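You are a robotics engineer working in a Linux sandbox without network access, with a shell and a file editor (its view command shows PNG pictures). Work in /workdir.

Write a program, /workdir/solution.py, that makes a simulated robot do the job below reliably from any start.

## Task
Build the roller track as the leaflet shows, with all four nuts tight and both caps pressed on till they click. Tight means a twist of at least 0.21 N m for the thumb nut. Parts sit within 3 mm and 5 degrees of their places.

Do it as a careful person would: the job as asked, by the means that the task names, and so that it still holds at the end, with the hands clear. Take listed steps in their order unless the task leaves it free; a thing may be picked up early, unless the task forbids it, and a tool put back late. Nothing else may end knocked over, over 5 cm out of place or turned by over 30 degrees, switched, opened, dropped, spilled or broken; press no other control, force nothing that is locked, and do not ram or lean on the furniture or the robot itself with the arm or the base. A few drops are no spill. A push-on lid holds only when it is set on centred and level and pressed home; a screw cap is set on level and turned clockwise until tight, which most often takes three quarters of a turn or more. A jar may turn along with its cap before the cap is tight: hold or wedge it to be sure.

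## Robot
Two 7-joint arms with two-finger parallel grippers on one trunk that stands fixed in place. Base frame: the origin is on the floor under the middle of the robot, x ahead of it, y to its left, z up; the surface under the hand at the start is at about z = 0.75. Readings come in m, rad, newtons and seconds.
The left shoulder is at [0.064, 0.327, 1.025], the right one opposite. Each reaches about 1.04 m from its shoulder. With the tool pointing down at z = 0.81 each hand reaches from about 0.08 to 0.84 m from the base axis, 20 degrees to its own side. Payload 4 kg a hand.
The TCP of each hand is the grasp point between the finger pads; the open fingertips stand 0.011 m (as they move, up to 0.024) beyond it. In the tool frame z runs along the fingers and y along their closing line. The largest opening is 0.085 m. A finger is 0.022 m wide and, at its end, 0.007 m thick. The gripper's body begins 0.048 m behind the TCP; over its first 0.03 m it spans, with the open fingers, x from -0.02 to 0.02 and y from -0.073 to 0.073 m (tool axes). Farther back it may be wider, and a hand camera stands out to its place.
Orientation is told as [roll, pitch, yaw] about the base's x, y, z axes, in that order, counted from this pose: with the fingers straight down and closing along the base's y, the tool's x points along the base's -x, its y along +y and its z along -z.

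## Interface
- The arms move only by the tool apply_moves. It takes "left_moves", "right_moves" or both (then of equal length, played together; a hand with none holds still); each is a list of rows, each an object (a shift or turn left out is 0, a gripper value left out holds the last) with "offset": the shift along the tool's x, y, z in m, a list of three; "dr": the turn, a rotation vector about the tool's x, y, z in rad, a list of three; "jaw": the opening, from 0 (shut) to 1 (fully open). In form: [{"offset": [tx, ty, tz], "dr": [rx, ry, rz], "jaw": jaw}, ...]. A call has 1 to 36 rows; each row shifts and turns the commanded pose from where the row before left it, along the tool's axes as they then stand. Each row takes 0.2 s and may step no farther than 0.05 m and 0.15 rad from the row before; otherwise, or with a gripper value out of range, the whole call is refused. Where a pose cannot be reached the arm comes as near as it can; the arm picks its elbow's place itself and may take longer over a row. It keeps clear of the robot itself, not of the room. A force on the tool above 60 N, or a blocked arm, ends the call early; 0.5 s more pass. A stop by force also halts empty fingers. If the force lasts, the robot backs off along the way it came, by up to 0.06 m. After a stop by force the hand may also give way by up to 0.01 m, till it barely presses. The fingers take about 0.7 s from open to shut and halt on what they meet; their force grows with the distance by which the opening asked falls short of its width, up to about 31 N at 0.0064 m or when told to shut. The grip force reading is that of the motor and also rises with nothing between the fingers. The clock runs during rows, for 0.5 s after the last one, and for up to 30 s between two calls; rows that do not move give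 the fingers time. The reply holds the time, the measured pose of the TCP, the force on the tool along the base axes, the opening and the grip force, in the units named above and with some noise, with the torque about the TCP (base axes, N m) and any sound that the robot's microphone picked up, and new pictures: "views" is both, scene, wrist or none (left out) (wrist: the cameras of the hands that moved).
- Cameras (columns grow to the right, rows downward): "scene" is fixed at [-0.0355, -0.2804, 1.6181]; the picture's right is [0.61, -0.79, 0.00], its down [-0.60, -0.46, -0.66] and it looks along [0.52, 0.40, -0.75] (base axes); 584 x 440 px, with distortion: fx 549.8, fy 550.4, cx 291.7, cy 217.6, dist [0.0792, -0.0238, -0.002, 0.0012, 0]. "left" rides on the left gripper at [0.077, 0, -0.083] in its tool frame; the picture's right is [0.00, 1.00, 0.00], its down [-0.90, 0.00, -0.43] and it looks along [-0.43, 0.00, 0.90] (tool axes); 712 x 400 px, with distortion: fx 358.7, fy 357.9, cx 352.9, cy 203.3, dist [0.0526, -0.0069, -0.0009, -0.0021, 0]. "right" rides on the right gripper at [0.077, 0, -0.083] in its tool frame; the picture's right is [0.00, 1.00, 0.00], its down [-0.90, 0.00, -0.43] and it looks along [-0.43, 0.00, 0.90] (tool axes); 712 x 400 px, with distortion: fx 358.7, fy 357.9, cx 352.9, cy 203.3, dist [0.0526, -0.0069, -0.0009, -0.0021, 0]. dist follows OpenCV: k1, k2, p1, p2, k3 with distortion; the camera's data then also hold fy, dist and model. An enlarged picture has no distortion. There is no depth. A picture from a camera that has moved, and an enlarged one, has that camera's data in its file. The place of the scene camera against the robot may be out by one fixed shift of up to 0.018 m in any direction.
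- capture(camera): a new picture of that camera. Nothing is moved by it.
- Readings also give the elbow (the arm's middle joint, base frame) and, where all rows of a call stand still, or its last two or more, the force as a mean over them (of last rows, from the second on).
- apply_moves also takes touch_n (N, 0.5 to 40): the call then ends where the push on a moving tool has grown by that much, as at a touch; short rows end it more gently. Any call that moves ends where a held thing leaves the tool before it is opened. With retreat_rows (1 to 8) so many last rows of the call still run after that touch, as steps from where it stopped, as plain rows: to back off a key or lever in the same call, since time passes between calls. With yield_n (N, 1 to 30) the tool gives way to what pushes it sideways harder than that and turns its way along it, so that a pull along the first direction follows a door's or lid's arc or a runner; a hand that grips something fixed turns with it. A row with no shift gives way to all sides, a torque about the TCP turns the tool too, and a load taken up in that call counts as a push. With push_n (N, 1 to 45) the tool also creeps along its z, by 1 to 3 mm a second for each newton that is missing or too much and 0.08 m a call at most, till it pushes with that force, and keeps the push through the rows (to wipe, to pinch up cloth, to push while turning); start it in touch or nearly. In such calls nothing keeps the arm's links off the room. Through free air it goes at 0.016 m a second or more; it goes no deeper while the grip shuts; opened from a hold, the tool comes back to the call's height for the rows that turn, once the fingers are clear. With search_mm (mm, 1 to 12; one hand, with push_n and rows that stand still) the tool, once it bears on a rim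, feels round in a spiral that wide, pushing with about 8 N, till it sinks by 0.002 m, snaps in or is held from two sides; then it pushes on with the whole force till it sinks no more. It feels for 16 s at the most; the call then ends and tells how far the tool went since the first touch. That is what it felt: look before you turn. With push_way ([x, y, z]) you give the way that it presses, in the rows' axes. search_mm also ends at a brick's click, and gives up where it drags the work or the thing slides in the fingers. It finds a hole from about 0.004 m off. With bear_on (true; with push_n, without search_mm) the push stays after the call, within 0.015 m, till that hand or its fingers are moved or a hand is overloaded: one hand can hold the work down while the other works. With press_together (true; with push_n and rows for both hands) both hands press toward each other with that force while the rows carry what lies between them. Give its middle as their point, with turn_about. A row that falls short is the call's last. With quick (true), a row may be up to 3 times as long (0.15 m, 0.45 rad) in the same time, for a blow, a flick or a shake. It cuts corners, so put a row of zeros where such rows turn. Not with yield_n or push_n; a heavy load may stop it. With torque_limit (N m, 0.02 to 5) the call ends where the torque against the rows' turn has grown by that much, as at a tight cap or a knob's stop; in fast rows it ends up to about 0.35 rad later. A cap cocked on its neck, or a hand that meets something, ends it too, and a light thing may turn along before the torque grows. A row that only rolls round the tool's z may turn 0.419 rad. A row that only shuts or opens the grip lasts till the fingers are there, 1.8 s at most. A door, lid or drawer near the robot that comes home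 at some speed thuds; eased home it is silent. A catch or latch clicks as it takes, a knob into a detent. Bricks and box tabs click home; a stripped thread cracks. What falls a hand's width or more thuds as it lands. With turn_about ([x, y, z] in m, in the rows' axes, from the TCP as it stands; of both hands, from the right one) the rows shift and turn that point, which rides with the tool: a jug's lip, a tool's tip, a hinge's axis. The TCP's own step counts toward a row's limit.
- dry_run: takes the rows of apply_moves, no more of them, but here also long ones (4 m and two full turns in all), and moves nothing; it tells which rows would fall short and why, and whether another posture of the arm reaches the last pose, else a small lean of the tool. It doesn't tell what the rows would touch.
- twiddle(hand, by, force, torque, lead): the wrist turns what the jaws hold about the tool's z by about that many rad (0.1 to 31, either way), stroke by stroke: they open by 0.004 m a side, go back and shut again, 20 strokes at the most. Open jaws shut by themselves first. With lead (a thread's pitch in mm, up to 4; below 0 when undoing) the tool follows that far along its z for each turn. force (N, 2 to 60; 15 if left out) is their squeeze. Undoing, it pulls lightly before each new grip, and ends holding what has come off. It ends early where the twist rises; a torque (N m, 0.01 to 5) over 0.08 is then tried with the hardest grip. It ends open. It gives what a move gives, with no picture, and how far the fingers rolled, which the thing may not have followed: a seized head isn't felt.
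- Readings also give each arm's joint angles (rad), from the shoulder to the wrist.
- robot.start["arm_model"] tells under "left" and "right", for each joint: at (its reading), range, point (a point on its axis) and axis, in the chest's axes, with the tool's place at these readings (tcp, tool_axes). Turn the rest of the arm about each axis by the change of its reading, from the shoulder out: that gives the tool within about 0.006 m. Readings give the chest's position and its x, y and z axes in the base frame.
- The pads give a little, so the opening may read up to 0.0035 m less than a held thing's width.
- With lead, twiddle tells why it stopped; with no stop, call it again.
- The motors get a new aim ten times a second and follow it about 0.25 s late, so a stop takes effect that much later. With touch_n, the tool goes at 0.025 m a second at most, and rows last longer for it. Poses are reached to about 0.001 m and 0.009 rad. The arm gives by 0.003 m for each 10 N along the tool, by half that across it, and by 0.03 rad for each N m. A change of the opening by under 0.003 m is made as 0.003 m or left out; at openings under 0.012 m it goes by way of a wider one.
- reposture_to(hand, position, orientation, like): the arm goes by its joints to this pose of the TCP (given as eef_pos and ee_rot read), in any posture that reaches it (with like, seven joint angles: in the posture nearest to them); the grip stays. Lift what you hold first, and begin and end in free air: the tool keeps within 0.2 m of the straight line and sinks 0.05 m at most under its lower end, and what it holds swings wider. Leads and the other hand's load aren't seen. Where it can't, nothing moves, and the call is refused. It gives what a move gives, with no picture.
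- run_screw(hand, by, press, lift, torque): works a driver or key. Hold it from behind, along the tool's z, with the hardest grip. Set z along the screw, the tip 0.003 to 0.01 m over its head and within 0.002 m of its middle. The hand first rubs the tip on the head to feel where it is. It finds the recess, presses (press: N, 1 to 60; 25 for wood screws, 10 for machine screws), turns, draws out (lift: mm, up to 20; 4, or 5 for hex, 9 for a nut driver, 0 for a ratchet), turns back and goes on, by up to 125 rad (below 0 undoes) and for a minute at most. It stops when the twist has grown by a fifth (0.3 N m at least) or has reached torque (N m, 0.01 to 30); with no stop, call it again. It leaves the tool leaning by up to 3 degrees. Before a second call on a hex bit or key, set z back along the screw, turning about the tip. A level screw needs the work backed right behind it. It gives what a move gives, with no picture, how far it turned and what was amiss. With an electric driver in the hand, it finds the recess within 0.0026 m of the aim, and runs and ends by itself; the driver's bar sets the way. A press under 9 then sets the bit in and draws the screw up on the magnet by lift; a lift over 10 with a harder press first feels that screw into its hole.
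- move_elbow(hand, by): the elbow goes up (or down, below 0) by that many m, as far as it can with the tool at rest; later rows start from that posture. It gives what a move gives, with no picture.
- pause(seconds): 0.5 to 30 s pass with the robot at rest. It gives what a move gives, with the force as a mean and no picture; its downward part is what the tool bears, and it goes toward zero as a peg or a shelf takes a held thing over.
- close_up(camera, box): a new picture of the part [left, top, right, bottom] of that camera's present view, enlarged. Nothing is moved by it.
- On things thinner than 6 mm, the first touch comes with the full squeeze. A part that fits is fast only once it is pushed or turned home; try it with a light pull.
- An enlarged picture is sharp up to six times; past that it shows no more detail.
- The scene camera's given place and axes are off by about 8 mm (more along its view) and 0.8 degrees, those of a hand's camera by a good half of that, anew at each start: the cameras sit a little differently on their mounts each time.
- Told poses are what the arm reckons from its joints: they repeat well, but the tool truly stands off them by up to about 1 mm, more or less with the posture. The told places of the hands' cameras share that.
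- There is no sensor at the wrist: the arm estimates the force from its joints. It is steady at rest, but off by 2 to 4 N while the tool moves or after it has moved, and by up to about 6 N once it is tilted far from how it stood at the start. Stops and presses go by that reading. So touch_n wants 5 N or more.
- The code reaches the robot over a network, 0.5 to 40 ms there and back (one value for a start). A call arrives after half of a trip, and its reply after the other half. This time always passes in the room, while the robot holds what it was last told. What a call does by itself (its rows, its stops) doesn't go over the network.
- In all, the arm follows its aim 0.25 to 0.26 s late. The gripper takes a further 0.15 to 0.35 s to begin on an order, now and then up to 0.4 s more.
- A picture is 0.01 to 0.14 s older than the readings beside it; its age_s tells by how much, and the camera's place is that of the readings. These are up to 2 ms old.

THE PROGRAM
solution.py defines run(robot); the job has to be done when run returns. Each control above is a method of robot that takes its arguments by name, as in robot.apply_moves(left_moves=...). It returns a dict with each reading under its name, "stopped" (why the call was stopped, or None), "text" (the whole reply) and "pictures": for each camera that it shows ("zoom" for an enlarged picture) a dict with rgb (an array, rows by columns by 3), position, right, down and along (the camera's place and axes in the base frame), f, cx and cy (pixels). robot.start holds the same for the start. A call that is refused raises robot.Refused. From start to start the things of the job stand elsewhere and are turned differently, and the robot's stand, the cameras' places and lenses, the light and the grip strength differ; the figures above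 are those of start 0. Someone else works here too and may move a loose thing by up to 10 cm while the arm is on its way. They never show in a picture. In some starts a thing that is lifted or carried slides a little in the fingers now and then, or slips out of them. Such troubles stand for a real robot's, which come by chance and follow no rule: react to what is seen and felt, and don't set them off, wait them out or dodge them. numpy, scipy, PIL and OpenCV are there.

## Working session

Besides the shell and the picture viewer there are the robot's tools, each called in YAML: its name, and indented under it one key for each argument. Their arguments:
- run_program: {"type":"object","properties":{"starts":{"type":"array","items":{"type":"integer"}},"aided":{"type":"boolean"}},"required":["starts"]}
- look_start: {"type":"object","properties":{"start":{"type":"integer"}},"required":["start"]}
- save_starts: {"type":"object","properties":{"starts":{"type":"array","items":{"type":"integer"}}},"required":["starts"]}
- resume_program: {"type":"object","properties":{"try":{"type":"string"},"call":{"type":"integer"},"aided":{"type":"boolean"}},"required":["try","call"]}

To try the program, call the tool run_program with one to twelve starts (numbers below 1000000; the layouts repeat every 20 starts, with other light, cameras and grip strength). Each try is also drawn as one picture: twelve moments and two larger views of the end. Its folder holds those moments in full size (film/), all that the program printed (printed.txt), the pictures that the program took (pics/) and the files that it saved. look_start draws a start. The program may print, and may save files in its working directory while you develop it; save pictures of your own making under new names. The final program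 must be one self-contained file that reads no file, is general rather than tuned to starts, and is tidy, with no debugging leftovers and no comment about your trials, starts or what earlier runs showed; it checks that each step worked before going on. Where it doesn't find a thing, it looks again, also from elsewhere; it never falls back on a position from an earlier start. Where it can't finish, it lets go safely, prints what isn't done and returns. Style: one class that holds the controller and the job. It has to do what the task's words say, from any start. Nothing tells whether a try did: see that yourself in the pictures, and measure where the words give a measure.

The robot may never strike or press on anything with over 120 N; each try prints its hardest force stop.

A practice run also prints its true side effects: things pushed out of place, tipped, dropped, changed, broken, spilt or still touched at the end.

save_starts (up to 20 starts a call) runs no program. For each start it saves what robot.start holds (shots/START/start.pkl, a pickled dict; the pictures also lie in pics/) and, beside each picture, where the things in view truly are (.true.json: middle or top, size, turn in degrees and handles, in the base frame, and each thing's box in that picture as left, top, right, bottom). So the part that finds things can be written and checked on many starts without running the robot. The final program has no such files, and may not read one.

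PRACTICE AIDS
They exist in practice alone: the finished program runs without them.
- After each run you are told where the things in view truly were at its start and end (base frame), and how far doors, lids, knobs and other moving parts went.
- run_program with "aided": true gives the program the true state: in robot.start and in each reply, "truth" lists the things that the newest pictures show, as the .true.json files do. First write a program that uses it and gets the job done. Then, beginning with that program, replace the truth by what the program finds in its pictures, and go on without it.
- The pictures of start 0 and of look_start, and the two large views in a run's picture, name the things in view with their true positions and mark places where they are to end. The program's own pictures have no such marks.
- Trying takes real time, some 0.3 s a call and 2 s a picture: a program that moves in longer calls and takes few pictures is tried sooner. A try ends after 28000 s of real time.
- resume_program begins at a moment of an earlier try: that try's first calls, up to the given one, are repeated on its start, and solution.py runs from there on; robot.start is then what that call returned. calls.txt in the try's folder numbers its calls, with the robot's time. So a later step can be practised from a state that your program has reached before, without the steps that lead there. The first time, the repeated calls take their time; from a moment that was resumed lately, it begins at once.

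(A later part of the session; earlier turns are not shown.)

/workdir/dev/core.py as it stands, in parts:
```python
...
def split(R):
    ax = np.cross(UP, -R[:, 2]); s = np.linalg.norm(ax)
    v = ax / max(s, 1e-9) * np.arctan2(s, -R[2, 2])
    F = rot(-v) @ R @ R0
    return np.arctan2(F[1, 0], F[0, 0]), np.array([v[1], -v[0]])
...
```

View /tmp/a.png

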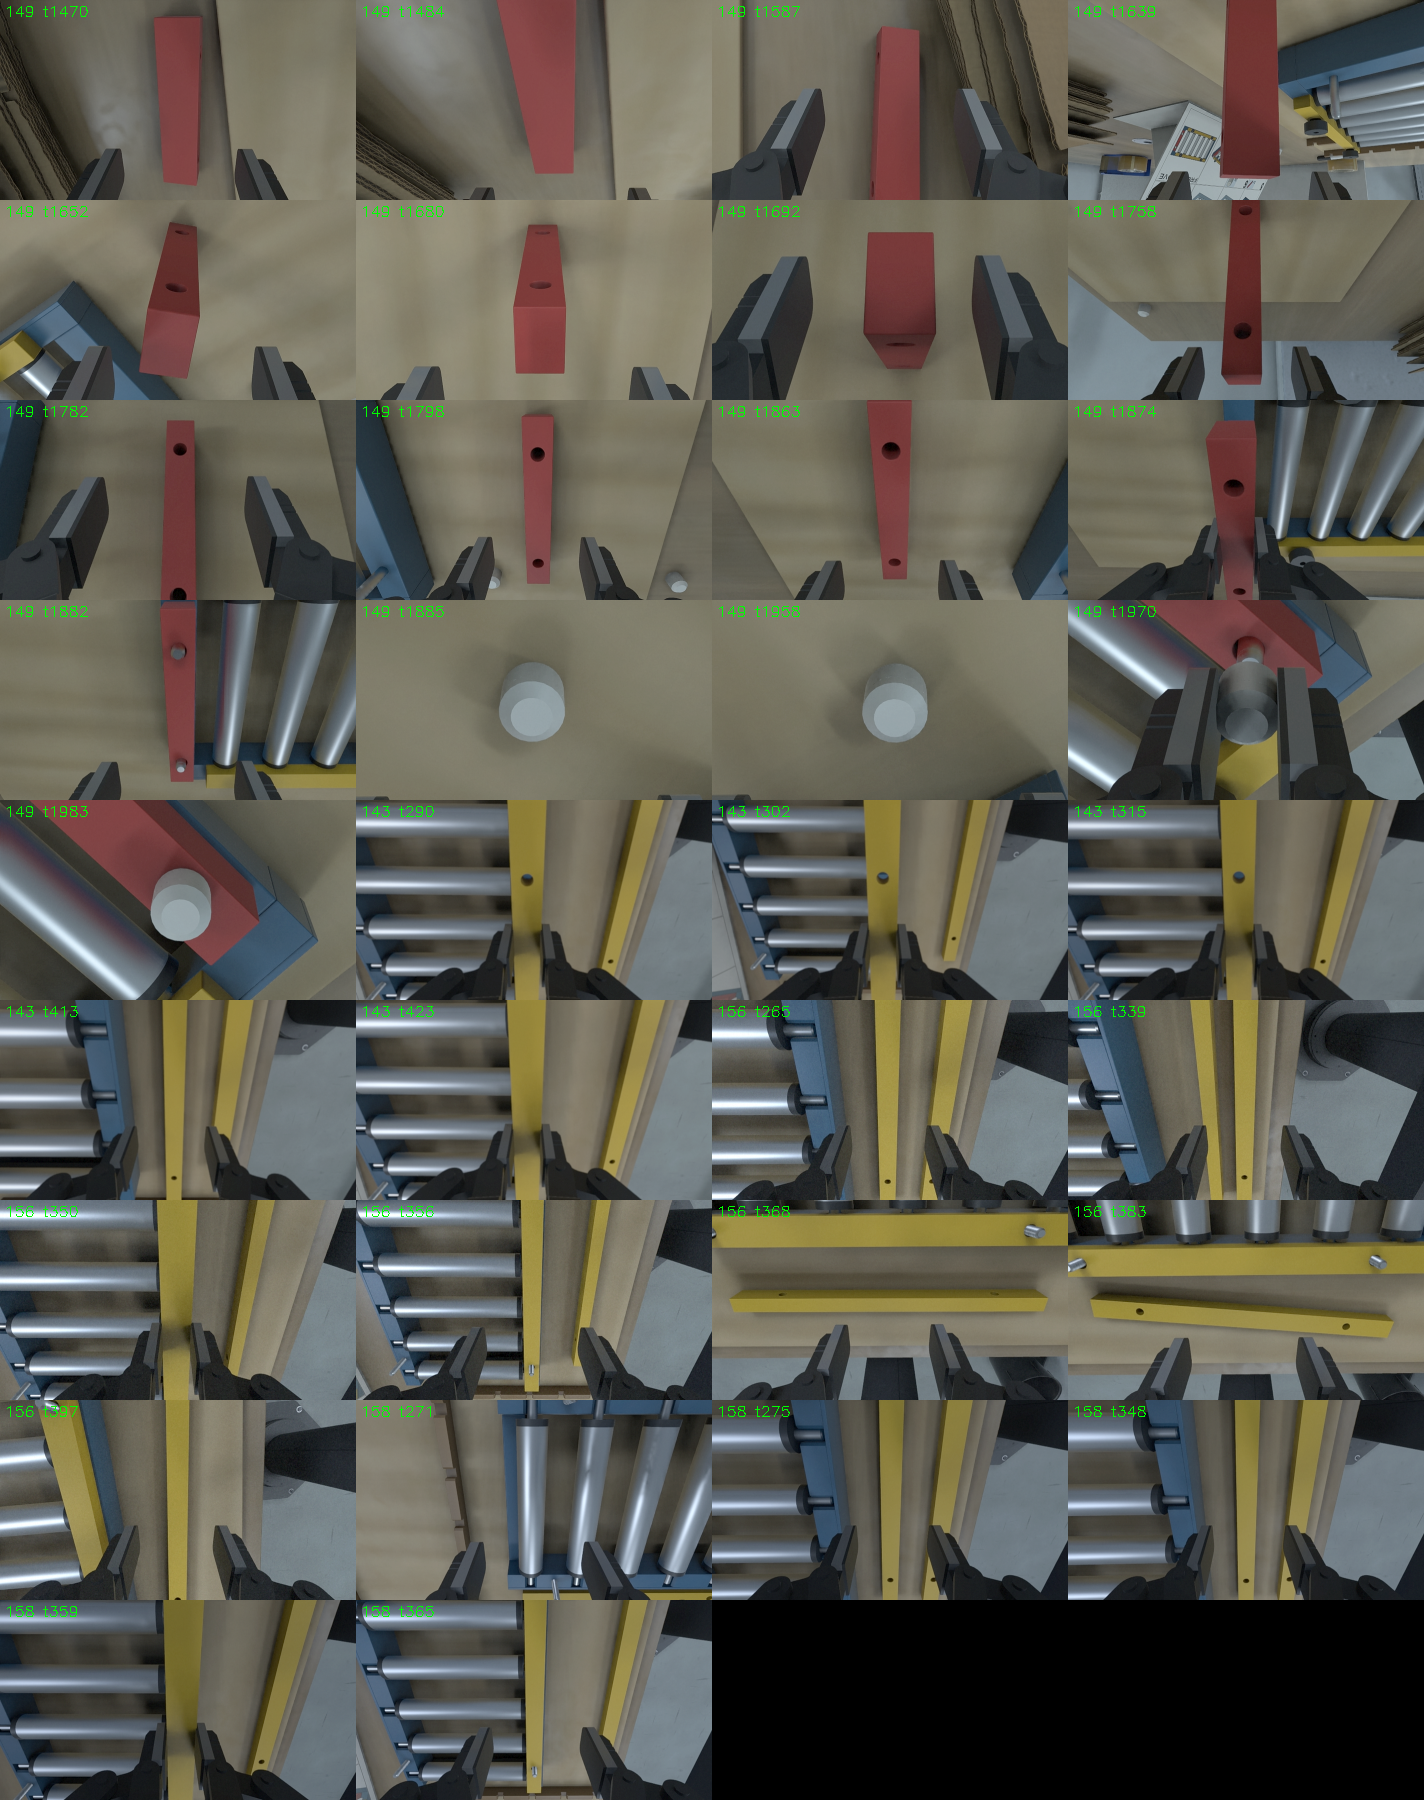

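```bash
cd /workdir; python3 - <<'E'
import numpy as np
# frame x y yaw | rollers | rails | stop | nuts | caps   (mm, from the end lists of batch 029)
D={141:("560 75 -90","559 215 560 165 560 115 560 -35 560 16 559 65","474 91 644 91","561 -77","475 190 645 -10 645 190","605 -78"),
143:("575 74 -90","576 214 576 164 576 114 577 -36 577 14 575 64","489 89 659 90","576 -78","491 -11 660 190 490 189 661 -10","531 -79 621 -78"),
145:("575 78 -89","575 218 576 168 576 68 578 -32 576 19 576 118","489 92 660 93","576 -75","489 192 661 -6 491 -8 659 194","532 -75 622 -74"),
147:("510 25 -90","510 165 510 116 510 65 508 -34 510 -84 510 15","425 40 595 40","511 -128","595 -60 425 140 425 -60","465 -128 555 -128"),
149:("572 83 -88","569 223 571 173 572 123 575 23 577 -27 574 73","486 96 656 101","577 -69","489 -4 483 195 659 0","531 -71 621 -69"),
151:("510 -75 -90","509 65 510 14 508 -35 510 -136 511 -186 510 -86","425 -61 596 -60","510 -228","426 40 595 -161 425 -160","465 -228 555 -229"),
153:("560 25 -90","560 165 559 115 559 65 558 -85 558 -35 559 15","474 41 645 39","560 -128","475 140 645 -60 475 -60 645 140","515 -128 605 -128"),
154:("560 125 -90","559 265 559 215 559 165 561 65 560 15 561 115","474 141 646 141","560 -28","475 240 645 240 475 40 645 40","515 -28 605 -28"),
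155:("611 -25 -90","610 115 610 65 610 15 610 -85 610 -136 610 -35","525 -11 695 -11","610 -178","525 -110 695 -110 526 90 696 90","565 -178 655 -178"),
156:("614 -8 -90","615 132 615 82 614 32 615 -68 615 -118 615 -18","699 7 529 7","614 -161","529 -93 699 -93 529 107 699 107","569 -161 659 -161"),
157:("560 24 -90","558 164 560 114 560 65 560 -36 561 -86 561 14","474 40 644 39","561 -129","645 -60 475 139 645 140","515 -129 605 -129"),
158:("575 77 -89","572 217 572 167 573 117 577 17 578 -33 576 67","489 91 659 93","578 -76","492 -10 657 194 487 190 662 -6","533 -77 623 -75")}
S=[[(0,-110+50*k) for k in range(6)],[(-85,15),(85,15)],[(0,-153)],[(x,y) for x in(-85,85) for y in(-85,115)],[(-45,-153),(45,-153)]]
for s,(f,*P) in D.items():
    x,y,a=map(float,f.split()); a=np.radians(a+90); R=np.array([[np.cos(a),-np.sin(a)],[np.sin(a),np.cos(a)]])
    print(s,[round(float(np.linalg.norm(((np.array(p.split(),float).reshape(-1,2)-(x,y))@R)[:,None]-np.array(q),axis=2).min(1).max()),1) for p,q in zip(P,S)])
E
md5sum solution.py; grep -c "class " solution.py
```

```text
141 [1.0, 1.4, 1.4, 0.0, 0.0]
143 [2.0, 1.4, 1.4, 1.4, 1.4]
145 [2.6, 1.5, 1.7, 1.1, 1.0]
147 [2.2, 0.0, 1.0, 0.0, 0.0]
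149 [2.1, 1.1, 1.0, 1.4, 1.5]
151 [2.0, 1.0, 0.0, 1.0, 1.0]
153 [2.0, 1.4, 0.0, 0.0, 0.0]
154 [1.0, 1.4, 0.0, 0.0, 0.0]
155 [1.4, 1.4, 1.0, 1.0, 1.0]
156 [1.0, 0.0, 0.0, 0.0, 0.0]
157 [2.0, 1.4, 1.0, 1.0, 0.0]
158 [1.4, 0.9, 0.3, 1.1, 0.4]
126a0a9cb32c01869ab4015088e76fed  solution.py
1
```

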